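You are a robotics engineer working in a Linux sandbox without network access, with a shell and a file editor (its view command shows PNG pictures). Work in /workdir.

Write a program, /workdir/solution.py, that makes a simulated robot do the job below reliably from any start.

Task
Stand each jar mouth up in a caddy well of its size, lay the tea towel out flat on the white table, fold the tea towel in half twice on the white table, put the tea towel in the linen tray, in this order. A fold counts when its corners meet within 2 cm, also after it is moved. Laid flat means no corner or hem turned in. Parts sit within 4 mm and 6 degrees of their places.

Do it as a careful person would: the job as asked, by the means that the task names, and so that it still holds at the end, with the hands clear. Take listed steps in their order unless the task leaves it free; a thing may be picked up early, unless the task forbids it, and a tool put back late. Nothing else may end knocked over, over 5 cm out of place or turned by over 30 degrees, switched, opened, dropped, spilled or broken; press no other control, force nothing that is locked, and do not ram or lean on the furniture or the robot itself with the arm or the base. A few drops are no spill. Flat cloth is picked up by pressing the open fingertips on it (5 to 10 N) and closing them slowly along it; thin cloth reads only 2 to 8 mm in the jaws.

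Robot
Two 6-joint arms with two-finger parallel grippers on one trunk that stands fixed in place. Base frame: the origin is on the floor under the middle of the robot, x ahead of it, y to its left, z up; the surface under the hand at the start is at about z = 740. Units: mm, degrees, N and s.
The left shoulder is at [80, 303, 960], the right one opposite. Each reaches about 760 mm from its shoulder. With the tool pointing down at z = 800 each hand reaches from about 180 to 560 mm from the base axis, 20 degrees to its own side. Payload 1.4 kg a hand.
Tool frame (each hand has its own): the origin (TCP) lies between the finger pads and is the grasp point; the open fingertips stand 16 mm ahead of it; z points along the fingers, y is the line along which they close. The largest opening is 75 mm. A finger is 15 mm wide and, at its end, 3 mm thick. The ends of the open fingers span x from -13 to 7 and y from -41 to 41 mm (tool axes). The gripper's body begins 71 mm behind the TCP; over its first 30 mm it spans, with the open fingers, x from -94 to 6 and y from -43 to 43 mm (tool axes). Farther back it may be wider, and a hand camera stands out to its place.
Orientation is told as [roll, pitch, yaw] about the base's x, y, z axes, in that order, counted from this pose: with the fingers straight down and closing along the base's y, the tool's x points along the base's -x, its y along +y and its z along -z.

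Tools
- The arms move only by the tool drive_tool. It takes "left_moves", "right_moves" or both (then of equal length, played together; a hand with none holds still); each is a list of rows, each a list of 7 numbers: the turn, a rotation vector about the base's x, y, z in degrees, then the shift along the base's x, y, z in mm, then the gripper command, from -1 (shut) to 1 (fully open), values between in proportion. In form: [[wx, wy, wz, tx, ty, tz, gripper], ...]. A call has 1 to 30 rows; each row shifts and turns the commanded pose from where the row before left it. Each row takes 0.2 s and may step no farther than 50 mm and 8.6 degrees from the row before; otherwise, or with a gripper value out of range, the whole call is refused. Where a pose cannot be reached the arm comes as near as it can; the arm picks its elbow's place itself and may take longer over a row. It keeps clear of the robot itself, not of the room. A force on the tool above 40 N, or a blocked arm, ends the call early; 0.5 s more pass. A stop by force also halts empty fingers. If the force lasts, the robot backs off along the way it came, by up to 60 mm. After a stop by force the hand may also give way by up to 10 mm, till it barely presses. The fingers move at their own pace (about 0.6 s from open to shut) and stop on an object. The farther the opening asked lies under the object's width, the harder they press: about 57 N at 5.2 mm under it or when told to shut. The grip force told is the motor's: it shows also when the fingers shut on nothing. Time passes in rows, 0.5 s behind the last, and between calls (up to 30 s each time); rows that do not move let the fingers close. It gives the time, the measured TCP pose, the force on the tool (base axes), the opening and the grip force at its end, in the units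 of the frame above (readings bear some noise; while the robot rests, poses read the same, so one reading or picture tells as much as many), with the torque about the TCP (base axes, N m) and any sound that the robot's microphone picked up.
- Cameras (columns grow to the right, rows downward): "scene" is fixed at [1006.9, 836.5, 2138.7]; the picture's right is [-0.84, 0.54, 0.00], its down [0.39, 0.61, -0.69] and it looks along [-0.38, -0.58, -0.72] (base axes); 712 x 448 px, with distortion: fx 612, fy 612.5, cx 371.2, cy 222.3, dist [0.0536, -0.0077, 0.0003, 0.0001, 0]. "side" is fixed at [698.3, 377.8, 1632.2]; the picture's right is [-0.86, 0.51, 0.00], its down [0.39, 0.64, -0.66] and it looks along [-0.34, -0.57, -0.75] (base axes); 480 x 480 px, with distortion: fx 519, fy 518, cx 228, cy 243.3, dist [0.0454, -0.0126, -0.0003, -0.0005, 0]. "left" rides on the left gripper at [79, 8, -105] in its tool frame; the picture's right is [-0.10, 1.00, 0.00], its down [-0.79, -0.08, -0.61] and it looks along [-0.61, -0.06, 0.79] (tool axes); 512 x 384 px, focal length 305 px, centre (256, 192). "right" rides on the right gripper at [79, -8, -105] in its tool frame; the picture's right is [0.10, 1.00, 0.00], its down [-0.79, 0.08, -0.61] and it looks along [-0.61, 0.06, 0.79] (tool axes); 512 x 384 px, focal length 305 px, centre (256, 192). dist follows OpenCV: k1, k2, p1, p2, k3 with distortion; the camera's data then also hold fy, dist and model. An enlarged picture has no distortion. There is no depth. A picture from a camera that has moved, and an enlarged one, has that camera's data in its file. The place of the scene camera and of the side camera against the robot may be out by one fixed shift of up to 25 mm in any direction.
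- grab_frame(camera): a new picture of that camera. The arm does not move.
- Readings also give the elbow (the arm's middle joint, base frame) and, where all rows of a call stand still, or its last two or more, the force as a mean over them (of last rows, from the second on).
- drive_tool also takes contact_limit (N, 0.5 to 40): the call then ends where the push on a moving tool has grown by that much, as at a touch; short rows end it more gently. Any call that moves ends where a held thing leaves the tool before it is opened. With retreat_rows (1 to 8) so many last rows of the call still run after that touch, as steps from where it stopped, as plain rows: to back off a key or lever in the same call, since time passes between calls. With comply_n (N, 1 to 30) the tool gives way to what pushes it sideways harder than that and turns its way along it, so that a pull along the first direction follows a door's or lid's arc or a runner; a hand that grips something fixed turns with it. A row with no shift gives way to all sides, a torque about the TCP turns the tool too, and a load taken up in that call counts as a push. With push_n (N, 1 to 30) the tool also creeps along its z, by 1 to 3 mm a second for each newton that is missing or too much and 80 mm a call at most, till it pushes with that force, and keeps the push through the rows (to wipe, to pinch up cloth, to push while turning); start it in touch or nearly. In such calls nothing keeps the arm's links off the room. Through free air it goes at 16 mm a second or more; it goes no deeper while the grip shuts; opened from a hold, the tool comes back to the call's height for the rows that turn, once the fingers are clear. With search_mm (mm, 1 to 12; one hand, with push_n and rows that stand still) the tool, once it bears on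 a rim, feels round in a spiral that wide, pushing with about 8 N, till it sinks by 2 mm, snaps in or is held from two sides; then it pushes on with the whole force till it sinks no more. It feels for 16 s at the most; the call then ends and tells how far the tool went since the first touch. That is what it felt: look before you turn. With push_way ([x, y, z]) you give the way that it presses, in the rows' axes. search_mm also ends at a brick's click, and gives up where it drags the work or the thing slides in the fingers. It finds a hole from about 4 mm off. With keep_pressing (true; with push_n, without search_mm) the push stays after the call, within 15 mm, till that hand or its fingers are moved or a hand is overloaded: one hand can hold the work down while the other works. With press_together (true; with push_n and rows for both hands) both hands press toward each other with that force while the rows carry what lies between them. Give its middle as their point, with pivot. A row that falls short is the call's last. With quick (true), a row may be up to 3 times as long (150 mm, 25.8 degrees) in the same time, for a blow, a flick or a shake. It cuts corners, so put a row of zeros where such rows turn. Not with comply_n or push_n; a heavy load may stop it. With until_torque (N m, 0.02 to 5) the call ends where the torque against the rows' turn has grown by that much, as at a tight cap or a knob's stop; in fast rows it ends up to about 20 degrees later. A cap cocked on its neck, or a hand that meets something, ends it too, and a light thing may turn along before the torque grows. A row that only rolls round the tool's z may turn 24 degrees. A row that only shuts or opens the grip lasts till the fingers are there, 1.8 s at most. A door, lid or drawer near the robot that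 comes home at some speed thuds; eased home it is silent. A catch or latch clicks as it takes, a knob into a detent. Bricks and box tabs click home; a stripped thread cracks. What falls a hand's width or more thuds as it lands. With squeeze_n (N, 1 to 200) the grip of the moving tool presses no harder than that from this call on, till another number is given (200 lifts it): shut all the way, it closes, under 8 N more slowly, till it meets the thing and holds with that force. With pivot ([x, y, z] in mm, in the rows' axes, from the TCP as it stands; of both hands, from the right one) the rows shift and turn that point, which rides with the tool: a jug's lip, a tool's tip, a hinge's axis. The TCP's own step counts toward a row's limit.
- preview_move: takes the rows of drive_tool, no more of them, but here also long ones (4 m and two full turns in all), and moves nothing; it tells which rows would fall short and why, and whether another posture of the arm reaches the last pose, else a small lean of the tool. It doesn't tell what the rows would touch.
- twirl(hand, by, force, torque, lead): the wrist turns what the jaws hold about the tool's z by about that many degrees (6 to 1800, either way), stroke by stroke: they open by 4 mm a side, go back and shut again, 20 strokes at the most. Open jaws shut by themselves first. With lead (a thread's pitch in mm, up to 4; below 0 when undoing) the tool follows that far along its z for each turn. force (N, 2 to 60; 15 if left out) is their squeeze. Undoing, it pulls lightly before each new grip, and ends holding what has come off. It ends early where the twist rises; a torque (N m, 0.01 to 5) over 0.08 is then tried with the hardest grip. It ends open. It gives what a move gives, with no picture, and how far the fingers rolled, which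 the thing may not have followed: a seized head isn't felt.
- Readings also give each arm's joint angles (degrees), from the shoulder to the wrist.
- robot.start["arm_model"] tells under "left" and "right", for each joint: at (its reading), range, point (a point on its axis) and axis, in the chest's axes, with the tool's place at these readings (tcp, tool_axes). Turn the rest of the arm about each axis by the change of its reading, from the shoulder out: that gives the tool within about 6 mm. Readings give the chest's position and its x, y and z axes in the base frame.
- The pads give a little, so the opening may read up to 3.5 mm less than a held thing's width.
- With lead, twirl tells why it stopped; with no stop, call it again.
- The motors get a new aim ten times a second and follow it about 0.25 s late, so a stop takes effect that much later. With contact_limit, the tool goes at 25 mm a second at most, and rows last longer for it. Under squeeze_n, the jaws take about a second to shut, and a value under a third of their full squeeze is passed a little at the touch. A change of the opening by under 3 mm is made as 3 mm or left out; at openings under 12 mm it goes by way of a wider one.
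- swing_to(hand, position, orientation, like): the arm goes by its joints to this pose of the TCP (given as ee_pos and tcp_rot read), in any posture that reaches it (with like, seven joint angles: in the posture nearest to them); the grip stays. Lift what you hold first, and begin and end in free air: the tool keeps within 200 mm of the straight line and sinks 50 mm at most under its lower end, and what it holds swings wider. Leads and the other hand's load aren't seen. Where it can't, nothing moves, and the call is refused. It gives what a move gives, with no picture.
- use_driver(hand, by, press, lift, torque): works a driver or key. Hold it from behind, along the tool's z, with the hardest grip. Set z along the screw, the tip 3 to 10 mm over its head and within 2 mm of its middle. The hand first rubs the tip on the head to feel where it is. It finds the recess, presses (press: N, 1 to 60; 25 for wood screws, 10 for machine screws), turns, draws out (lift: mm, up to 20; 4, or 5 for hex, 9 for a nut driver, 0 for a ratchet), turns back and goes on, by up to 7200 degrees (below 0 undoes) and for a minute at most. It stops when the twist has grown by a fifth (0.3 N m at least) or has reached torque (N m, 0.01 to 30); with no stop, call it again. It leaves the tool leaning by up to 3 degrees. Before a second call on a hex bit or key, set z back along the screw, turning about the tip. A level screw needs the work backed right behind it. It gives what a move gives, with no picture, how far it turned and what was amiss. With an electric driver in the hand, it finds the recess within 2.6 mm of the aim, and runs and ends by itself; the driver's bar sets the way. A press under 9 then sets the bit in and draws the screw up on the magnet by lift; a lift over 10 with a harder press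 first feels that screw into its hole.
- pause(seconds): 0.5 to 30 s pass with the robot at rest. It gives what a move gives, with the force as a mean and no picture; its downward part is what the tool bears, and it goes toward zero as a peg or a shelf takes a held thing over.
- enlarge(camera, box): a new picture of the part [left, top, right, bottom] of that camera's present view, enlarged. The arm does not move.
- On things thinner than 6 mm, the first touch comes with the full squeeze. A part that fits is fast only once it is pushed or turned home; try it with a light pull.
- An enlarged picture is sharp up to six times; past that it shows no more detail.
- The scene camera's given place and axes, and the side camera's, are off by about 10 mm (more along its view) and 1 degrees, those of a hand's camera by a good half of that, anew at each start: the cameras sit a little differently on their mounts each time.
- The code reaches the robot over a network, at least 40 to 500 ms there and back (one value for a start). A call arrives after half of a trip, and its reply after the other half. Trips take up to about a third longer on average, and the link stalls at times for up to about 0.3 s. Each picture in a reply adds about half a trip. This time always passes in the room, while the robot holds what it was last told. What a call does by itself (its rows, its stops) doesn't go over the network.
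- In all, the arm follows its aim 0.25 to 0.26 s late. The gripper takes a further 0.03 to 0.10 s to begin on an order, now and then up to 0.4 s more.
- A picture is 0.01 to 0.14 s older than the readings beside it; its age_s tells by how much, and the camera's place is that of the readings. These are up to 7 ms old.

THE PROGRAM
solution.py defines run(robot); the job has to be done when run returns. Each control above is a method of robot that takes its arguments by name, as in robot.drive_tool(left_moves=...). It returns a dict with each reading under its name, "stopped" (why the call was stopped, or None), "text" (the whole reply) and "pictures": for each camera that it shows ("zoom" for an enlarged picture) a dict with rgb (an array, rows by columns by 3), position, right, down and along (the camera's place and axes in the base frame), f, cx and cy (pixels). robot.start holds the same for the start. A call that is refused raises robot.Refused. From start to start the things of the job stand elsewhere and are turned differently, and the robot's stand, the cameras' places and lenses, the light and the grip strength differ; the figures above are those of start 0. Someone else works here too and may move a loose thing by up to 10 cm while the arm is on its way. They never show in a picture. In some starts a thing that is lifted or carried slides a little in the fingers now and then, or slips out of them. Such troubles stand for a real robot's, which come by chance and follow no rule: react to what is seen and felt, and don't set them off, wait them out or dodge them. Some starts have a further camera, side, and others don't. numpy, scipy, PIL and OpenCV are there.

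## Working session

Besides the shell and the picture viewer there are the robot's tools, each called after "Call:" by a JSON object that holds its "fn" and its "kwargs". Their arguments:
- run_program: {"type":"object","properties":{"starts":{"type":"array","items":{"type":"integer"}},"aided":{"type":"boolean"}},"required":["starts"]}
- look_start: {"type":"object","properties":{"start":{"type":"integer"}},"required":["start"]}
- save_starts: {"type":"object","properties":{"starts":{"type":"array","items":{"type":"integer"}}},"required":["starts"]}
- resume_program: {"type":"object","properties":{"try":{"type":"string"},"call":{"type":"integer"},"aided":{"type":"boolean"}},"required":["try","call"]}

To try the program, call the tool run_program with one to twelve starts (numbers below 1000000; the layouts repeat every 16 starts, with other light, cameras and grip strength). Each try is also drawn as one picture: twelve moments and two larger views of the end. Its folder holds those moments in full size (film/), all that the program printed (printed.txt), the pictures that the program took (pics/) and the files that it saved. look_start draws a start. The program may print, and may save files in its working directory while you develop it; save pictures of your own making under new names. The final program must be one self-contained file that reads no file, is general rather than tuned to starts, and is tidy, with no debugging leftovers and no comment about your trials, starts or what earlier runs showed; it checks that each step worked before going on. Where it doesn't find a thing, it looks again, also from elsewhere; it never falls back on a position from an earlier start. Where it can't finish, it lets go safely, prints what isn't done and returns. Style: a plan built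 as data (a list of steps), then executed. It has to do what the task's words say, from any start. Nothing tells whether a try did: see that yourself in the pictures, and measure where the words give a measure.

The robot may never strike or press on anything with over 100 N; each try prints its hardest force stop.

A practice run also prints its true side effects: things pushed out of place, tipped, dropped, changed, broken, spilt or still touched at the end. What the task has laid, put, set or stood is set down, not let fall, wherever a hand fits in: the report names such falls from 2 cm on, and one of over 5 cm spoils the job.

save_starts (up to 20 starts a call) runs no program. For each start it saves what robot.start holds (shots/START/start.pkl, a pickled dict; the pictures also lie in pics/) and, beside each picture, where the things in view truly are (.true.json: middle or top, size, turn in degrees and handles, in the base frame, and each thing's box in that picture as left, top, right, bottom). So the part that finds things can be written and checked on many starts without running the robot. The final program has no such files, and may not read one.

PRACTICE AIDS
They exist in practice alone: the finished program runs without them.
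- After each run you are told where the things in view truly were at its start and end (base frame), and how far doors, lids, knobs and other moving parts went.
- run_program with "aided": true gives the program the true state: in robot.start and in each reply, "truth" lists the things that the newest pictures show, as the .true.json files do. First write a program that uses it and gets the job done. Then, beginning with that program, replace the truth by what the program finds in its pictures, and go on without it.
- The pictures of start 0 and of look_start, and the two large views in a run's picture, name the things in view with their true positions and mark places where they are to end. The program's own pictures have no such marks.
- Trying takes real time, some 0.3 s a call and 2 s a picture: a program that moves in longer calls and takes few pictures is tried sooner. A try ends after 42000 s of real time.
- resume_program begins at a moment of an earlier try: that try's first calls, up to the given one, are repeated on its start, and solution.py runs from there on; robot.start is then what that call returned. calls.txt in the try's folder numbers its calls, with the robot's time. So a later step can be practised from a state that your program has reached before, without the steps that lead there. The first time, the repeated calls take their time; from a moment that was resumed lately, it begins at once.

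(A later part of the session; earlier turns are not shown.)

```bash
cd /workdir; cat > dev/t93.py <<'E'
# close-ups of single corners: detector's flaw against the true corner's displacement
import re,glob,sys,numpy as np
R=[]
for run in sys.argv[1:]:
  for d in sorted(glob.glob(f'/workdir/runs/{run}_*')):
    z=None; held=[]
    for l in open(d+'/out.txt'):
        l=l.replace('array(','')
        m=re.search(r"see_towel \('(t\d+)'.*'true', (\[.*?\]), (\[.*?\])\), 'err', (\[.*?\])\)",l)
        if m: tag=m[1]; z=eval(m[3])
        m=re.search(r'single_layer f(\S+) at .* top \[\s*(\S+?)\.?\s+(\S+?)\.?\s*\] true c(\d)\[(-?\d+), (-?\d+)\]',l)
        if m:
            k=int(m[4]); R.append((k%2,float(m[1]),'%s %s c%d'%(d.split('/')[-1][1:].replace('_start','.'),tag,k),int(m[5])-float(m[2]),int(m[6])-float(m[3]),z[k]))
for weak in (0,1):
    print('weak' if weak else 'strong')
    print(' | '.join('%s f%.0f (%d,%d,z%d)'%(r[2][3:],r[1],r[3],r[4],r[5]) if weak else 'f%.0f (%d,%d,z%d)'%(r[1],r[3],r[4],r[5]) for r in sorted(R) if r[0]==weak))
E
python3 dev/t93.py 092
```

```text
strong
f0 (0,-3,z1) | f0 (1,2,z11) | f1 (3,7,z1) | f1 (0,5,z5) | f1 (5,-2,z7) | f1 (0,1,z8) | f1 (7,13,z1) | f1 (5,-1,z2) | f2 (4,-4,z1) | f2 (1,3,z9) | f2 (5,4,z1) | f2 (9,14,z14) | f2 (4,-2,z6) | f2 (0,1,z1) | f2 (1,3,z1) | f2 (10,4,z5) | f2 (-5,-8,z3) | f2 (2,1,z12) | f3 (3,-3,z1) | f3 (4,4,z1) | f3 (-7,-8,z2) | f3 (3,1,z1) | f3 (-3,3,z6) | f3 (3,-1,z7) | f3 (5,6,z4) | f3 (5,6,z9) | f3 (2,2,z1) | f3 (5,1,z1) | f3 (2,-2,z8) | f3 (-2,3,z4) | f3 (6,-3,z6) | f3 (5,-3,z1) | f4 (3,1,z9) | f4 (0,5,z1) | f4 (0,6,z7) | f4 (1,2,z8) | f4 (1,0,z1) | f4 (6,0,z10) | f4 (4,-1,z9) | f5 (5,4,z9) | f5 (0,6,z10) | f5 (2,1,z1) | f6 (3,-9,z1) | f6 (-4,7,z13) | f6 (5,-1,z10) | f6 (7,-4,z10) | f7 (7,4,z14) | f7 (5,-1,z16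) | f8 (-2,-9,z1) | f8 (3,3,z4) | f8 (2,13,z1) | f10 (6,10,z1)
weak
70 t309 c1 f1 (-3,-3,z1) | 69 t302 c1 f2 (6,0,z1) | 79 t673 c1 f2 (2,-5,z6) | 79 t524 c1 f2 (1,-4,z6) | 69 t379 c1 f2 (-5,-1,z1) | 79 t489 c1 f3 (2,0,z6) | 79 t584 c1 f3 (-1,0,z7) | 69 t344 c3 f3 (3,-3,z1) | 79 t618 c1 f3 (-2,-3,z7) | 69 t379 c3 f3 (3,-2,z3) | 69 t782 c3 f3 (-2,11,z16) | 69 t705 c3 f4 (2,13,z16) | 79 t549 c1 f4 (-2,-3,z6) | 67 t740 c3 f4 (6,-2,z4) | 66 t467 c1 f4 (1,0,z1) | 75 t260 c1 f4 (-3,-1,z4) | 79 t705 c1 f5 (2,-2,z9) | 69 t807 c3 f5 (-1,7,z14) | 69 t807 c1 f5 (8,10,z21) | 69 t302 c3 f6 (2,-2,z1) | 69 t478 c1 f6 (-2,8,z1) | 69 t649 c1 f6 (8,-1,z16) | 69 t344 c1 f6 (4,-3,z16) | 70 t309 c3 f6 (0,6,z4) | 75 t356 c1 f6 (0,4,z6) | 75 t335 c1 f6 (2,3,z6) | 75 t335 c3 f6 (19,1,z1) | 75 t260 c3 f6 (12,-8,z1) | 69 t478 c3 f6 (6,-4,z1) | 75 t356 c3 f7 (10,-3,z1) | 68 t797 c1 f7 (18,6,z1) | 69 t649 c3 f7 (-1,12,z16) | 68 t619 c1 f8 (2,6,z2) | 69 t782 c1 f8 (7,0,z20) | 79 t524 c3 f8 (10,3,z10) | 69 t705 c1 f8 (9,-4,z16) | 79 t549 c3 f8 (10,-1,z12) | 68 t659 c1 f9 (15,3,z1) | 79 t584 c3 f10 (11,-1,z11) | 68 t561 c1 f10 (11,-1,z1) | 79 t618 c3 f10 (8,2,z9) | 79 t489 c3 f12 (13,5,z6) | 67 t740 c1 f14 (24,23,z1) | 79 t705 c3 f14 (10,5,z3) | 68 t619 c3 f20 (30,30,z7)
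```

```bash
cd /workdir; wc -l src/*; ls dev | head -150 | tr '\n' ' '
```

```text
   111 src/00_head.py
   196 src/10_arm.py
   144 src/20_rig.py
   144 src/30_view.py
   250 src/35_calib.py
   162 src/40_find.py
   145 src/42_jars_see.py
    99 src/43_close.py
    85 src/45_room.py
   160 src/50_station.py
   178 src/55_survey.py
   119 src/60_jar_plan.py
   252 src/62_jar_move.py
   349 src/70_towel_see.py
   412 src/72_towel_haul.py
   485 src/74_towel_steps.py
    41 src/80_plan.py
  3332 total
__pycache__ c.sh ed.py fake.py harness.py hauls.py jr.py kin.py kit3.py kit3_hook.txt kit6.py lg.py mont.py o.sh old pick.py pics.py pnp.pkl r.sh r2.sh replay.py rows.py s.sh seg.py seq.py smoke.sh sol.py stack.py sum.py t1.py t10.py t11.py t12.py t13.py t14.py t15.py t16.py t17.py t18.py t19.py t2.py t20.py t21.py t22.py t23.py t24.py t25.py t26.py t27.py t28.py t29.py t3.py t30.py t31.py t32.py t33.py t34.py t35.py t36.py t37.py t38.py t39.py t3b.py t4.py t40.py t41.py t42.py t43.py t44.py t45.py t46.py t47.py t48.py t49.py t5.py t50.py t51.py t52.py t53.py t54.py t55.py t56.py t57.py t58.py t59.py t6.py t60.py t61.py t62.py t63.py t64.py t65.py t66.py t67.py t68.py t7.py t70.py t71.py t72.py t73.py t74.py t75.py t76.py t77.py t78.py t79.py t8.py t80.py t81.py t82.py t83.py t84.py t85.py t86.py t87.py t88.py t89.py t9.py t90.py t91.py t92.py t93.py truth.py tw.py vis0.py x_calib.py x_full.py x_jars.py x_r.py x_r1.py x_r2.py x_r3.py x_smoke.py x_smoke2.py x_towel.py xbot.py 
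```

```bash
cd /workdir; cat src/70*
```

```text
# -------------------------------------------------------------------------------- seeing the towel

TOWEL_LENGTH, TOWEL_WIDTH, CLOTH_Z = 388.0, 310.0, TABLE_Z + 2
TOWEL_AREA = TOWEL_LENGTH * TOWEL_WIDTH
OUTLINE_STEP = 4.0
CHECK, STRIPE, LAYER = 39.3, 8.6, 2.0


def blue_cells(grid, view, shown, z=CLOTH_Z):
    """Those of the cells shown that are clearly bluer than the white table, with the stripes between them."""
    shade = np.log(grid.map(view, blur(view.rgb, 0.8), z) + 12)
    tint = shade[..., 2] - shade[..., 0]
    tint -= np.clip(np.percentile(np.append(tint[shown], 0), 25), -0.25, 0.08)
    level = np.clip(0.45 * np.median(np.append(tint[shown & (tint > 0.2)], 1)), 0.14, 0.22)
    blue = cv2.morphologyEx(np.uint8(shown & (tint > level)), cv2.MORPH_OPEN, disc(1))
    return cv2.morphologyEx(blue, cv2.MORPH_CLOSE, disc(7))


def shaded_cells(grid, eye, box, top):
    """The cells of the table that a box covers or hides from an eye."""
    corners = at_height(box.corners, top)
    shadow = eye + (corners - eye) * (eye[2] - TABLE_Z) / max(eye[2] - top, 20)
    hull = cv2.convexHull(grid.to_cells(np.vstack([corners, shadow])).astype(np.int32))
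    return cv2.fillConvexPoly(np.zeros(grid.points.shape[:2], np.uint8), hull, 1) > 0


def thread_directions(colours):
    """The direction of the towel's check in each cell, as a complex number of four times its angle."""
    down, right = np.gradient(blur(np.log(colours[..., 0] + 20), 1.0))
    slope = right + 1j * down
    return slope ** 4 / (abs(slope) ** 3 + 1e-9)


def cloth_and_bare(room, grid, view):
    """The cells in which a view shows the towel, and those in which it shows that the towel is not."""
    shown = grid.shown(view, CLOTH_Z) & ~shaded_cells(grid, view.position, room.caddy, SAFE_HEIGHT)
    blue = blue_cells(grid, view, shown & (room.table.outside(grid.points) < -5))
    return blue, cv2.erode(np.uint8(shown), disc(3)) & (1 - blue)


def cloth_points(room, view, middle):
    """Where a close view shows cloth round a point: what is blue, and what lies within the sharp edges near that."""
    grid, z = Grid(middle, 65, 0.5), middle[2]
    shown, colours = grid.shown(view, z) & (room.table.outside(grid.points) < -3), grid.map(view, np.float32(view.rgb), z)
    blue, shade = blue_cells(grid, view, shown, z), np.log(colours + 12)
    if not blue.any():
        raise Trouble("a corner of the tea towel is not in sight")
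    plain = (cv2.erode(np.uint8(shown), disc(8)) > 0) & (abs(room.tray.outside(grid.points)) > 9)
    sharpness = np.hypot(*np.gradient(blur(shade, 1) - blur(shade, 3), axis=(0, 1))).max(axis=-1)
    edges = plain & (sharpness > max(5 * np.percentile(sharpness[shown], 25), 0.004))
    edged = cv2.morphologyEx(edges & cv2.dilate(blue, disc(30)) | blue, cv2.MORPH_CLOSE, disc(10))
    lit = colours[..., 2] > 0.75 * np.median(colours[blue > 0, 2])
    cloth = cv2.morphologyEx(cv2.erode(edged, disc(3)) & lit | blue, cv2.MORPH_OPEN, disc(3))
    labels = cv2.connectedComponents(cv2.dilate(cloth, disc(2)))[1]
    return at_height(grid.points[(labels == np.bincount(labels[blue > 0]).argmax()) & (cloth > 0)], z)


def kept_apart(points, distance):
    """Those of some points that keep a distance from all that are taken before them."""
    taken = []
    for point in points:
        if all(norm(point - other) > distance for other in taken):
            taken.append(point)
    return taken


def side_lengths(corners):
    return norm(np.roll(corners, -1, axis=0) - corners)


def evenly_spaced(ring):
    ring = np.vstack([ring, ring[0]])
    way = np.concatenate([[0], np.cumsum(norm(np.diff(ring, axis=0)))])
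    return resample(ring, way, np.arange(0, way[-1] + 1e-6, OUTLINE_STEP))


def with_pale_border(outline, views):
    """The outline of the blue, widened as far as the stripes that cross it go on."""
    def smooth(values, length):
        return gaussian_filter1d(values, length / OUTLINE_STEP, axis=0, mode="wrap")

    outline, offsets = smooth(outline, 3), np.arange(-5.0, 14)
    normals = left_of(unit(np.roll(outline, 3, axis=0) - np.roll(outline, -3, axis=0)))
    points = at_height(outline[:, None] + offsets[:, None] * normals[:, None], CLOTH_Z)
    echo = np.zeros(points.shape[:2])
    for view in views:
        red = sample(np.where(view.unhidden(), np.log(view.rgb[..., 0] + np.float32(20)), np.nan), view.project(points))
        stripes = red - smooth(red, 10)
        echo += np.where(np.isfinite(stripes).all(axis=1, keepdims=True), stripes * stripes[:, :1], 0)
    echo = smooth(echo, 14)
    border = np.minimum.accumulate(echo > 0.3 * echo[:, :1], axis=1).sum(axis=1) + offsets[0] - 1
    return evenly_spaced(outline + median_filter(np.maximum(border, 0), 21, mode="wrap")[:, None] * normals)


@dataclass
class Hem:
    """A straight stretch of the outline; `flaw` tells by how much it is unlike a whole side of the towel."""
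    start: np.ndarray
    end: np.ndarray
    alignment: float
    flaw: float


@dataclass
class Patch:
    """The uppermost cloth within `half` of a spot, which counts from a corner along its two hems.

    The check ends in a pale stripe at those hems that face the way `pale`, and in blue at the others.
    """
    corner: np.ndarray
    hems: np.ndarray
    pale: np.ndarray
    spot: tuple = (26, 26)
    half: int = 48

    def own(self, points):
        return (points - self.corner) @ np.linalg.pinv(self.hems)

    def shifted(self, own):
        return replace(self, corner=self.corner + own @ self.hems)

    def check(self, own):
        """How blue the cloth is at places that count from the corner."""
        is_stripe = -own * np.sign(self.hems @ self.pale) % CHECK < STRIPE
        return blur(np.where(is_stripe, 0.3, 1).prod(axis=-1) * (own > 0).all(axis=-1), 1.2)

    def tint(self, view):
        """How blue a view shows the patch, and where it shows it."""
        pixels = view.project(self.corner + (square(np.arange(-self.half, self.half + 1)) + self.spot) @ self.hems)
        shade = np.log(sample(blur(view.rgb, 0.6), pixels, 0) + 12)
        return shade[..., 2] - shade[..., 0], sample(view.unhidden(), pixels, 0) > 0.9

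    def locate(self, view, reach=15):
        """How well a view shows the check near there (1 at best), and by how much it lies off."""
        check = self.check(square(np.arange(-self.half - reach, self.half + reach + 1)) + self.spot)
        tint, shown = self.tint(view)
        if (shown * check[reach:-reach, reach:-reach]).sum() < 500:
            return 0.0, np.zeros(3)
        match = np.nan_to_num(cv2.matchTemplate(check, tint, cv2.TM_CCOEFF_NORMED, mask=np.float32(shown)), posinf=0)
        return match.max(), (reach - np.array(np.unravel_index(match.argmax(), match.shape))[::-1]) @ self.hems

    def fitted(self, view, reach):
        """The patch turned, sheared and shifted onto the check that a view shows, and how well it then matches."""
        tint, shown = self.tint(view)
        down, right = np.gradient(blur(tint, 1.2))
        slopes = ((right + 1j * down) ** 2)[cv2.erode(np.uint8(shown), disc(4)) > 0]
        turns = np.array([np.angle(family[abs(np.angle(family)) < 55 * DEG].sum()) / 2 for family in (-slopes, slopes)])
        hems = heading(turns + [0, np.pi / 2])[:, :2] @ self.hems
        turned = replace(self, corner=self.corner + self.spot @ (self.hems - hems), hems=hems)
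        match, shift = turned.locate(view, reach)
        return replace(turned, corner=turned.corner + shift), match


@dataclass
class Ledge:
    """Cloth that sticks out by `width` from under the second hem of the top layer, at `place` along that hem."""
    top: Patch
    width: float
    place: float


class Corner:
    """A corner of the towel's outline, seen from close by."""

    def __init__(self, room, view, patch):
        self.view, self.points = view, cloth_points(room, view, patch.corner + 15 * patch.hems.sum(axis=0))
        own = patch.own(self.points)
        tips = own[(own @ heading(np.arange(25, 66, 10) * DEG)[:, :2].T).argmin(axis=0)]
        self.patch = replace(patch.shifted(tips.min(axis=0)), spot=(28, 28), half=26)

    def single_layer(self):
        """The corner of the cloth that lies here, and by how much the outline is unlike that of one lying flat."""
        fits = [replace(self.patch, pale=signs @ self.patch.hems).fitted(self.view, 8) for signs in square([-1, 1]).reshape(4, 2)]
        flaws = []
        for patch, match in fits:
            own = patch.own(self.points)
            flaws.append(max(norm(own).min(), -2 - own[own.max(axis=1) < 45].min(initial=0), 50 * (0.75 - match)))
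        return fits[np.argmin(flaws)][0], min(flaws)

    def top_layer(self):
        """The corner of the uppermost layer."""
        inner, _ = replace(self.patch.shifted(np.array([14, 14])), spot=(44, 44)).fitted(self.view, 20)
        starts = [replace(inner.shifted(step), spot=self.patch.spot) for step in CHECK * square([-1, 0, 1]).reshape(9, 2)]
        fits = [start.fitted(self.view, 6) for start in starts if abs(self.patch.own(start.corner) - 20).max() < 28]
        return max(fits, key=lambda fit: fit[1] - 0.006 * self.patch.own(fit[0].corner).sum())[0]

    def ledges(self):
        """The widest ledge near the corner beside each hem of the uppermost layer."""
        top, places = self.top_layer(), np.arange(0, 52, 4)
        for patch in (top, replace(top, hems=top.hems[::-1])):
            inward, along = patch.own(self.points).T
            widths = minimum_filter1d([-inward[abs(along - place) < 2].min(initial=0) for place in places], 5)[3:-2]
            best = (widths - 0.15 * places[3:-2]).argmax()
            yield Ledge(patch, widths[best], places[3 + best])


class Oblong:
    """The flat or folded towel, with its `ways`: that to the corner of its two pale hems and that to each crease.

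    Its own x runs along its shorter sides, towards the last crease. The ways need only be roughly right.
    """

    def __init__(self, corners, ways):
        sides = np.roll(corners, -1, axis=0) - corners
        front = max((sides - np.roll(sides, 2, axis=0)) / 2, key=lambda side: unit(side) @ ways[-1] - norm(side) / 60)
        self.corners, self.middle, self.axes = corners, corners.mean(axis=0), turn_about(2, bearing(front))
        self.half = abs((corners - self.middle) @ self.axes).mean(axis=0)[:2]
        self.ways = ways @ turn_about(2, (len(ways) > 1) * (bearing(ways[-1]) - bearing(front)))
        self.pale, self.creases = self.ways[0], self.ways[1:]

    def moved(self, middle, axes):
        turn = self.axes @ axes.T
        return Oblong(middle + (self.corners - self.middle) @ turn, self.ways @ turn)

    def loose_corners(self, floor):
        """Patches at the corners at which no crease ends."""
        return [Patch(at_height(corner, floor + LAYER * 2 ** len(self.creases)),
                      (self.axes * np.sign((self.middle - corner) @ self.axes)).T[:2], self.pale)
                for corner in self.corners if (self.creases @ (corner - self.middle) < 0).all()]


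class Towel:
    """The towel's outline on the table, anticlockwise: where some view shows it and none shows bare table."""

    def __init__(self, room, views):
        self.room, self.views, self.grid = room, views, Grid(room.table.middle, 560, 2)
        grid = self.grid
        cloth, bare = np.max([cloth_and_bare(room, grid, view) for view in views], axis=0)
        blue = cv2.morphologyEx(cv2.morphologyEx(cloth & (1 - bare), cv2.MORPH_OPEN, disc(1)), cv2.MORPH_CLOSE, disc(7))
        contours, _ = cv2.findContours(blue, cv2.RETR_EXTERNAL, cv2.CHAIN_APPROX_NONE)
        contour = max(contours, key=cv2.contourArea, default=np.zeros((1, 1, 2), np.int32))[::-1, 0]
        self.share_seen = cv2.dilate(bare, disc(5))[contour[:, 1], contour[:, 0]].mean()
        self.outline = with_pale_border(evenly_spaced(at_height(grid.to_room(contour), TABLE_Z)), views)
        self.area = cv2.contourArea(np.float32(self.outline[:, :2]))
        self.mask = cv2.fillPoly(0 * blue, [np.rint(grid.to_cells(self.outline)).astype(np.int32)], 1)
        self.points = at_height(grid.points[self.mask > 0], TABLE_Z)
        self.middle, self.footprint = self.points.mean(axis=0), grid.points[::7, ::7][self.mask[::7, ::7] > 0]

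    def has_moved(self, view):
        """Whether a fixed camera shows bare table where it last showed cloth, or the other way round."""
        earlier = [old for old in self.views if old.camera is view.camera]
        if not earlier:
            return False
        (cloth, bare), (was_cloth, was_bare) = (cloth_and_bare(self.room, self.grid, each) for each in (view, earlier[-1]))
        changed = cloth & cv2.erode(was_bare, disc(3)) | bare & cv2.erode(was_cloth, disc(3))
        return (cv2.morphologyEx(changed, cv2.MORPH_OPEN, disc(1)) & cv2.dilate(self.mask, disc(40))).sum() > 300

    @property
    def sides(self):
        """The lengths of the sides, in two pairs of a short and a long one."""
        return np.sort(side_lengths(self.corners).reshape(2, 2))

    @property
    def raggedness(self):
        """How far the outline strays from the four-sided figure that fits it."""
        sides = np.linspace(self.corners, np.roll(self.corners, -1, axis=0), 80).reshape(-1, 1, 3)
        distances = norm(sides - self.outline)
        return max(distances.min(axis=0).max(), distances.min(axis=1).max())

    def outward(self, point, reach):
        """The way out of the cloth that lies within reach of a point of the outline."""
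        return unit(point - self.points[norm(self.points - point) < reach].mean(axis=0))

    def tips(self):
        """The points of the outline that stand out most, the farthest first."""
        return kept_apart(self.outline[np.argsort(-norm(self.outline - self.middle))], 110)

    def hems(self):
        """The straight stretches of the outline, with how well each runs along the check."""
        count, spans = len(self.outline), np.arange(int(1.4 * TOWEL_LENGTH / OUTLINE_STEP))
        ahead = self.outline[(np.arange(count)[:, None] + spans) % count] - self.outline[:, None]
        bulge = np.tril(abs(left_of(unit(ahead)) @ np.swapaxes(ahead, 1, 2))).max(axis=2)
        merit = (norm(ahead) - 3 * bulge) * (bulge < 3 + 0.04 * norm(ahead))
        threads, hems = self.grid.merge(self.views, CLOTH_Z, thread_directions)[self.mask > 0], []
        while merit.max() > 110:
            first, span = np.unravel_index(merit.argmax(), merit.shape)
            start, along, length = self.outline[first], unit(ahead[first, span]), norm(ahead[first, span])
            offset = (np.arange(count)[:, None] - first) % count
            merit[(offset < span - 3) | (offset + spans > count + 3)] = 0
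            x, y = (self.points - start) @ along, (self.points - start) @ left_of(along)
            band = threads[(x > 0) & (x < length) & (y > bulge[first, span] + 5) & (y < 70)]
            alignment = (band.sum() * np.exp(-4j * bearing(along))).real / (abs(band).sum() + 1e-9)
            overhang = np.ptp(np.append(x[y < 60], [0, length])) - length
            shortfall = min(abs(length + 8 - side) for side in (TOWEL_WIDTH, TOWEL_LENGTH))
            hems.append(Hem(start, start + length * along, alignment, overhang + shortfall))
        return hems

    @cached_property
    def corners(self):
        """The corners, anticlockwise, of the four-sided figure that fits the outline."""
        corners = at_height(cv2.boxPoints(cv2.minAreaRect(np.float32(self.outline[:, :2]))), TABLE_Z)
        for _ in range(3):
            normals = left_of(unit(np.roll(corners, -1, axis=0) - corners))
            nearest = abs(self.outline @ normals.T - (corners * normals).sum(axis=1)).argmin(axis=1)
            if np.bincount(nearest, minlength=4).min() < 5:
                break
            lines = np.array([cv2.fitLine(np.float32(self.outline[nearest == side, :2]), cv2.DIST_HUBER, 0, 0.01, 0.01)
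                              for side in range(4)])[..., 0]
            lines = np.cross(at_height(lines[:, 2:], 1.0), at_height(lines, 0.0))
            crossings = np.cross(np.roll(lines, 1, axis=0), lines)
            if abs(crossings[:, 2]).min() < 0.7:
                break
            corners = at_height(crossings / crossings[:, 2:], TABLE_Z)
        return corners


def see_towel(station, near=None):
    """Looks for the towel around some points, and all over the table if it is not wholly there."""
    room, views = station.room, []
    for attempt in range(4):
        points = table_points(room.table, 45)
        if near is not None:
            points = points[norm(points[:, None, :2] - near[:, :2]).min(axis=1) < 70]
        views += station.overlook(station.arms, points)
        if attempt == 1:
            station.park(showing=points)
        if attempt < 2:
            views += station.watch(surroundings(points, 40))
        towel = Towel(room, views)
        near = towel.footprint if towel.area > 0.1 * TOWEL_AREA else None
        if near is not None and towel.share_seen > 0.98 - 0.15 * attempt:
            room.towel = near
            return towel
    raise Trouble("the tea towel is not in sight")


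def see_corner(station, patch):
    """Looks at a corner of the towel with the nearer hand's camera."""
    middle = patch.corner + 25 * patch.hems.sum(axis=0)
    for arm in sorted(station.arms, key=lambda arm: norm(middle - arm.base)):
        station.park(station.rig.other(arm))
        for view in station.overlook([arm], surroundings(middle, 45), enlarged=True):
            if patch.tint(view)[1].mean() > 0.9:
                return Corner(station.room, view, patch)
    raise Trouble("a corner of the tea towel is not in sight")


@lru_cache(maxsize=1)
def single_corners(station, towel):
    """The four corners of the open towel, each with its flaw; those that are plainly turned in are not looked at."""
    found, corners = [], at_height(towel.corners, CLOTH_Z)
    for index in np.argsort(corners[:, 1]):
        hems = unit(corners[[index - 3, index - 1]] - corners[index])
        patch = Patch(corners[index], hems, hems.sum(axis=0))
        found.append((patch, np.inf))
        if norm(towel.outline - patch.corner).min() < 22:
            with suppress(Trouble):
                found[-1] = see_corner(station, patch).single_layer()
    return found
```

```bash
cd /workdir; cat src/72*
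```

```text
# ------------------------------------------------------------------------------- hauling the towel

HOVER, NEAR, LOOSE_HOLD = 70.0, 20.0, 20.0
HAND_ANGLES = [np.arange(-75, 76, 15) * DEG, np.arange(-70, 91, 10) * DEG, np.arange(-60, 61, 15) * DEG]
SUBSTEPS, TOP = 6, 4


@dataclass
class Pinch:
    """How the fingers take up cloth and put it down.

    They come down this far open, with their middle `lead` outward of the point at which they meet,
    which lies `depth` inside the cloth. They press with `force`, the outer finger lower by the angle
    `cant`, and stay open by `bulk` at least when they have caught enough. `strictness` tells how much
    the direction in which they close matters, `firmness` how much their slant does and `within` how
    much the place does. They draw the cloth over the table by `drag` and let go at the height `drop`,
    opening as far as at first or to `parting`.
    """
    opening: float
    lead: float
    strictness: float
    within: float
    drop: float
    depth: float = 35.0
    drag: float = 70.0
    force: float = 4.0
    bulk: float = 1.4
    cant: float = 0.0
    firmness: float = 1.0
    parting: float | None = None


CORNER_PINCH = Pinch(opening=54, lead=27, strictness=3, within=6, drop=28, cant=2.5 * DEG)
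TOP_LAYER_PINCH = Pinch(opening=42, lead=0, strictness=3, within=4, drop=25)
MIDDLE_PINCH = Pinch(opening=48, lead=0, strictness=6, within=2.5, drop=13, drag=120, force=7)
DOUBLE_CORNER_PINCH = Pinch(opening=64, lead=32, strictness=6, within=3, drop=20, force=6, bulk=1, cant=3.2 * DEG, firmness=5)
CREASE_PINCH = Pinch(opening=72, lead=0, strictness=12, within=2.5, drop=10, drag=140, force=8, cant=-3 * DEG)
HOOK = Pinch(opening=46, lead=0, strictness=12, within=1.5, drop=14, cant=58 * DEG, firmness=15, parting=14)
RESTING_TOUCH = Pinch(opening=14, lead=0, strictness=0.1, within=15, drop=0, force=2)
WIDE_TOUCH = Pinch(opening=70, lead=0, strictness=30, within=8, drop=0, force=5, firmness=30)
NUDGE = Pinch(opening=37, lead=0, strictness=40, within=2.5, drop=0, force=12, firmness=30)
SCOOP = Pinch(opening=40, lead=0, strictness=12, within=5, drop=16, force=2, cant=58 * DEG, firmness=15, parting=22)


@dataclass
class Pull:
    """What one hand does with the towel.

    The fingers meet at the first point of the track, let go at its last point and then move on by
    `sweep`. `outward` is the heading of the line of the fingers that is wanted at each point, and
    `flips` are the ways round that the hand may be. By `mark` its camera checks the first point.
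    """
    arm: Arm
    kind: Pinch
    track: np.ndarray
    outward: np.ndarray
    sweep: np.ndarray
    mark: Patch | None = None
    flips: tuple = (0.0, np.pi)
    tilt: np.ndarray | float = 0.0
    roll: np.ndarray | float = 0.0

    def attitude(self, outward, tilt, roll, flip, twist, lean, cant):
        wanted = turn_about(2, outward + np.pi / 2 + twist) @ turn_about(0, self.kind.cant + tilt) @ turn_about(2, flip + roll)
        return wanted @ turn_about(0, cant) @ attitude(0, lean)


def cheapest_sequence(costs, axes, weight):
    """The cheapest way through one grid of costs after the other; steps cost their square.

    It never moves along the first axis. Returns the cost and the values of the axes on the way.
    """
    totals = [costs[0]]
    for cost in costs[1:]:
        total = totals[-1]
        for index, axis in enumerate(axes[1:], 1):
            steps = weight * (axis[:, None] - axis) ** 2
            total = np.moveaxis((np.moveaxis(total, index, -1)[..., None] + steps).min(axis=-2), -1, index)
        totals.append(total + cost)
    grid = np.stack(np.meshgrid(*axes, indexing="ij"), axis=-1).reshape(-1, len(axes))
    way = [grid[totals[-1].argmin()]]
    for total in totals[-2::-1]:
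        steps = np.where(grid[:, 0] == way[0][0], weight * norm(grid - way[0]) ** 2, np.inf)
        way.insert(0, grid[(total.ravel() + steps).argmin()])
    return totals[-1].min(), np.array(way)


class Haul:
    """One or two hands pinch the towel, take it along their tracks and let go of it.

    A hand's path has a station every SUBSTEPS: over the first point of its track, at each point,
    at the end of the sweep and over that.
    """

    def __init__(self, station, *pulls):
        self.station, self.rig, self.room = station, station.rig, station.room
        self.pulls, self.arms = {pull.arm: pull for pull in pulls}, [pull.arm for pull in pulls]
        self.paths, costs = {}, {}
        for pull in pulls * len(pulls):
            costs[pull.arm], self.paths[pull.arm] = self.steer(pull)
            self.cost = sum(costs.values())
            if self.cost > 1e3 or len(self.paths) == len(pulls) and self.mutual_gap > 20:
                return
        self.cost += 1e3 * (self.mutual_gap < 8)

    def gap(self, arm, joints, other, index):
        return gap_between(arm, joints, other, self.paths[other][index], [self.pulls[a].kind.opening for a in (arm, other)])

    @property
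    def mutual_gap(self):
        arm, other = self.arms[0], self.arms[-1]
        return np.inf if arm is other else self.gap(arm, self.paths[arm], other, slice(None)).min()

    def steer(self, pull):
        """The cost and the joint path of the best attitudes of a hand along its track."""
        arm, other, kind = pull.arm, self.rig.other(pull.arm), pull.kind
        spot, beyond = pull.track[0] + kind.lead * heading(pull.outward[0]), pull.track[-1] + pull.sweep
        tips = np.vstack([spot + HOVER * UP, spot, pull.track[1:], beyond, beyond + HOVER * UP])
        wanted = np.pad(np.column_stack(np.broadcast_arrays(pull.outward, pull.tilt, pull.roll)), ((1, 2), (0, 0)), mode="edge")
        axes, costs = [np.array(pull.flips), *HAND_ANGLES], []
        flip, twist, lean, cant = np.meshgrid(*axes, indexing="ij")
        for index, tip in enumerate(tips):
            joints = arm.reach_tip(tip, pull.attitude(*wanted[index], flip, twist, lean, cant))
            margin = 6 + 2 * arm.slack(joints) / DEG
            usable = (margin > 6) & ((index != 1) | (cant == 0))
            for opening in np.linspace(kind.opening, 0, 4 if index == 1 else 1):
                margin[usable] = np.minimum(margin[usable], self.room.clearance(arm, joints[usable], opening) - 4)
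            usable &= margin > 0
            if not usable.any():
                return np.inf, None
            if other in self.paths:
                gaps = self.gap(arm, joints[usable], other, index * SUBSTEPS)
                margin[usable] = np.minimum(margin[usable], np.maximum(gaps - 14, (gaps - 14) / 6))
            posture = kind.strictness * twist ** 2 + kind.firmness * (cant ** 2 + 0.3 * lean ** 2)
            posture *= 3 if index in (1, len(tips) - 3) else 0.3
            costs.append(np.where(usable, 3 * np.exp(-np.maximum(margin, -20) / 7) + posture, 1e4))
        cost, angles = cheapest_sequence(costs, axes, 2.0)
        stations = np.arange(len(tips)) * SUBSTEPS
        steps = resample(np.column_stack([tips, wanted, angles]), stations, np.arange(stations[-1] + 1))
        path = arm.reach_tip(steps[:, :3], pull.attitude(*steps[:, 3:].T))
        is_sound = (arm.slack(path).min() > -2.5 * DEG and abs(np.diff(path, axis=0)).max() < 20 * DEG
                    and self.room.clearance(arm, path, kind.opening).min() > 2)
        return cost + 1e3 * (not is_sound), path

    def posture(self, arm, station, shift=0.0):
        """An arm's posture at a station of its path, with the hand shifted."""
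        return arm.shift_tip(self.paths[arm][station * SUBSTEPS - (station < 0)], shift)

    @property
    def turn(self):
        """The angle by which the haul turns the towel."""
        one, *others = self.pulls.values()
        headings = bearing(one.track - others[0].track) if others else one.outward
        return headings[-1] - headings[0]

    @property
    def lay(self):
        """The way in which the haul lays the towel down."""
        track = self.pulls[self.arms[-1]].track
        return unit(at_height(track[-1] - track[-3], 0.0))

    def hover(self, arms):
        for arm in arms:
            arm.opening = self.pulls[arm].kind.opening
            self.station.travel(arm, self.paths[arm][0], rest=2)

    def sight(self, arm):
        """How far the cloth lies beside where a hand expects it, as far as its camera can tell."""
        mark = self.pulls[arm].mark
        if not mark:
            return np.zeros(3)
        view = self.station.look(self.station.cameras[arm.name])
        findings = [replace(mark, corner=mark.corner + rise * UP).locate(view) for rise in range(-9, 10, 3)]
        match, shift = max(findings, key=lambda finding: finding[0])
        return shift * (match > 0.6)

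    def shift(self, arm, shift, first=0):
        self.paths[arm][first:] = arm.shift_tip(self.paths[arm][first:], shift)

    def approach(self, towel):
        station = self.station
        station.park(*[arm for arm in station.arms if arm not in self.arms] or self.arms[1:])
        self.hover(self.arms)
        if any(map(towel.has_moved, station.watch(surroundings(towel.outline, 60)))):
            raise Trouble("the tea towel has been moved")
        for arm in self.arms:
            self.shift(arm, self.sight(arm))

    def press(self, arms, force):
        """Presses open fingertips on their spots; those that come down beside them try again."""
        shifts = {arm: np.zeros(3) for arm in arms}
        for attempt in range(4):
            self.rig.follow({arm: straight(arm, arm.joints, self.posture(arm, 1, shift + NEAR * UP))
                             for arm, shift in shifts.items()}, speed=0.4, rest=0)
            self.rig.follow({arm: [self.posture(arm, 1, shift - 3 * UP)] for arm, shift in shifts.items()},
                            speed=0.15, press=force, rest=2)
            misses = {arm: at_height(arm.tip - arm.tip_at(self.posture(arm, 1)), 0.0) for arm in shifts}
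            shifts = {arm: shifts[arm] - 0.8 * miss for arm, miss in misses.items()
                      if norm(miss) > self.pulls[arm].kind.within + attempt}
            if not shifts:
                return

    def shut(self, aims, opening=0.0):
        """Closes jaws at some aims, going on when the gathering cloth is taken for a slip."""
        for _ in range(3):
            with suppress(Slip):
                self.rig.send({arm: [aim] * 2 for arm, aim in aims.items()}, [opening] * 2)
                return

    def clamp(self, arm, posture, share):
        """Shuts a hand that lies on its side, lowering it by a share of its opening towards the lower finger."""
        across = arm.pose[1][:, 1]
        with suppress(Slip):
            self.rig.follow({arm: [arm.shift_tip(posture, -share * arm.opening * np.sign(across[2]) * across)]}, speed=0.15, opening=4.0)
        self.shut({arm: arm.aim})

    def lift(self, arms, height):
        with suppress(Slip):
            self.rig.follow({arm: [arm.shift_tip(arm.joints, height * UP)] for arm in arms}, rest=2)

    def gather(self, arms, kind):
        """Closes pressed fingers slowly along the cloth, keeping up the push."""
        aims = {}
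        for arm in arms:
            tool = arm.pose[1]
            line = at_height(tool[:, 1], 0.0) * (tool[:, 1] @ heading(self.pulls[arm].outward[0]))
            canted = arm.reach_tip(arm.tip, tilted(0.6 * kind.cant * line) @ tool)
            aims[arm] = arm.aim + np.outer(np.linspace(0.3, 1, 5), arm.shift_tip(canted, -kind.lead * line) - arm.joints)
        with suppress(Slip):
            self.rig.send(aims, np.linspace(kind.opening, LOOSE_HOLD, 5))
        for opening in (LOOSE_HOLD, 0.0):
            self.shut({arm: aim[-1] for arm, aim in aims.items()}, opening)

    def pinch(self, arms):
        """Takes up the cloth, trying again and harder where the fingers catch too little."""
        kind = self.pulls[arms[0]].kind
        for attempt in range(4):
            self.press(arms, kind.force + 1.5 * attempt)
            self.gather(arms, kind)
            self.lift(arms, 10)
            arms = [arm for arm in arms if arm.width < kind.bulk]
            if not arms:
                return
            self.rig.follow({arm: [self.posture(arm, 1, NEAR * UP)] for arm in arms}, speed=0.3)
            self.rig.set_jaws(dict.fromkeys(arms, kind.opening))
        raise Trouble("the fingers do not catch the towel")

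    def advance(self, first, last, speed=0.6):
        """Follows a part of the paths; cloth that slips from one hand in the air is still laid down by the other."""
        parts = {arm: path[first:last + 1] for arm, path in self.paths.items()}
        try:
            self.rig.follow(parts, speed, rest=2)
        except Slip:
            reached = first + sum(norm(part - arm.joints) for arm, part in parts.items()).argmin()
            if reached < 2.5 * SUBSTEPS:
                raise
            self.advance(reached, last, speed)

    def span(self, index):
        return norm(np.subtract(*(arm.tip_at(path[index]) for arm, path in self.paths.items())))

    def stretch(self, first, last):
        """Parts the hands along their paths till the cloth holds them back, and keeps them that far apart."""
        one, two = self.arms
        steps = int(np.clip(np.ceil((self.span(last) - self.span(first)) / 35), 1, last - first))
        for index in np.linspace(first, last, steps + 1)[1:].round().astype(int):
            self.advance(index, index, speed=0.3)
            if self.span(index) - norm(one.tip - two.tip) > 22:
                break
        inward = unit(two.tip - one.tip) * max(self.span(last) - norm(one.tip - two.tip), 0) / 2
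        self.shift(one, inward, last)
        self.shift(two, -inward, last)

    def carry(self):
        first, top = 2 * SUBSTEPS, (TOP + 1) * SUBSTEPS
        if len(self.arms) == 2:
            self.advance(first, top)
            first = top + SUBSTEPS
            self.stretch(top, first)
        self.advance(first, -2 * SUBSTEPS - 1)
        self.rig.settle({arm: self.posture(arm, -2) for arm in self.arms}, within=6, tries=1)

    def release(self, arms):
        self.rig.set_jaws({arm: self.pulls[arm].kind.parting or self.pulls[arm].kind.opening for arm in arms})
        self.rig.follow({arm: self.paths[arm][-2 * SUBSTEPS:] for arm in arms}, speed=0.35)

    def rise(self):
        """Takes the fingertips straight up off the cloth."""
        with suppress(Slip):
            self.rig.follow({arm: arm.shift_tip(np.tile(arm.joints, (3, 1)), np.outer([15, 40, HOVER], UP))
                             for arm in self.arms}, speed=0.4)

    def run(self, towel):
        self.approach(towel)
        self.pinch(self.arms)
        self.carry()
        self.release(self.arms)


class Hooking(Haul):
    """The second hand lifts a corner of the towel, so that the first can put a finger under all layers,
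    run it along the edge and shut on it there."""

    def run(self, towel):
        hook, helper = self.arms
        self.approach(towel)
        self.pinch([helper])
        for first, last, speed in ((2, 3, 0.4), (3, 6, 0.2)):
            self.advance(first * SUBSTEPS, last * SUBSTEPS, speed)
            self.rig.settle({hook: self.posture(hook, last)}, within=HOOK.within, tries=3)
        self.clamp(hook, self.posture(hook, 6), 0.3)
        self.rig.follow({helper: self.paths[helper][6 * SUBSTEPS:-2 * SUBSTEPS]}, speed=0.3)
        self.release([helper])
        if hook.width < HOOK.bulk:
            raise Trouble("the finger does not get under the towel")


class Doubling(Haul):
    """Lifts the halved towel by its middle line. A pinch at its open side would take the top layer alone,
    so the first hand hooks it there; the second then pinches the crease."""

    def __init__(self, station, hook, pinch, hooking):
        super().__init__(station, hook, pinch)
        self.hooking, self.cost = hooking, self.cost + hooking.cost

    def gather(self, arms, kind):
        """The stiff crease is pushed up into an arch, and that is gripped clear of the table."""
        (arm,) = arms
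        with suppress(Slip):
            self.rig.send({arm: [arm.aim] * 5}, np.linspace(kind.opening, kind.opening / 2, 5))
        raised = arm.shift_tip(arm.joints, 10 * UP)
        with suppress(Slip):
            self.rig.follow({arm: [(arm.joints + raised) / 2]})
            self.rig.settle({arm: raised}, within=3, tries=3)
        self.shut({arm: arm.aim})

    def run(self, towel):
        hook, helper = self.arms
        self.station.park(helper)
        self.hover([hook])
        self.hooking.shift(hook, self.sight(hook))
        self.hooking.run(towel)
        self.hover([helper])
        self.shift(helper, self.sight(helper))
        self.pinch([helper])
        self.carry()
        self.release([hook])
        self.release([helper])


class Towing(Haul):
    """The hand lies on its side, runs its lower finger over the table under the second crease and draws the towel by that."""

    def run(self, towel):
        (arm,) = self.arms
        self.approach(towel)
        self.press([arm], SCOOP.force)
        self.rig.follow({arm: self.paths[arm][SUBSTEPS:2 * SUBSTEPS + 1]}, speed=0.12, press=SCOOP.force, rest=2, sliding=True)
        self.clamp(arm, arm.joints, 0.45)
        if arm.width < SCOOP.bulk:
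            raise Trouble("the finger does not get under the towel")
        self.advance(3 * SUBSTEPS, -2 * SUBSTEPS - 1, speed=0.4)
        self.rig.settle({arm: self.posture(arm, -2)}, within=4, tries=2)
        self.release([arm])


class Slide(Haul):
    """Fingertips that rest on the towel move all its layers over the table together."""

    def run(self, towel):
        force = self.pulls[self.arms[0]].kind.force
        self.approach(towel)
        self.press(self.arms, force)
        self.rig.follow({arm: path[SUBSTEPS:-2 * SUBSTEPS] for arm, path in self.paths.items()},
                        speed=0.4, press=force, rest=2, sliding=True)
        self.rise()


class Nudge(Haul):
    """One finger pins the layers that stick out, while the other draws the uppermost one towards it."""

    def run(self, towel):
        self.approach(towel)
        self.press(self.arms, NUDGE.force)
        with suppress(Slip):
            self.rig.send({arm: [arm.aim] * 3 for arm in self.arms}, NUDGE.opening - np.linspace(0, 16, 4)[1:])
        self.rise()


@dataclass
class Option:
    """A haul that is not worked out yet, with a rough cost."""
    cost: float
    pulls: list
    make: Callable = Haul

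    def __lt__(self, other):
        return self.cost < other.cost


def best_haul(station, options, enough=5):
    """The best of the first few options that the arms can carry out."""
    found = []
    for option in sorted(options):
        haul = option.make(station, *option.pulls)
        if haul.cost < 1e3:
            found.append((option.cost + haul.cost, haul))
        if len(found) == enough:
            break
    return min(found, key=lambda pair: pair[0], default=(0, None))[1]
```

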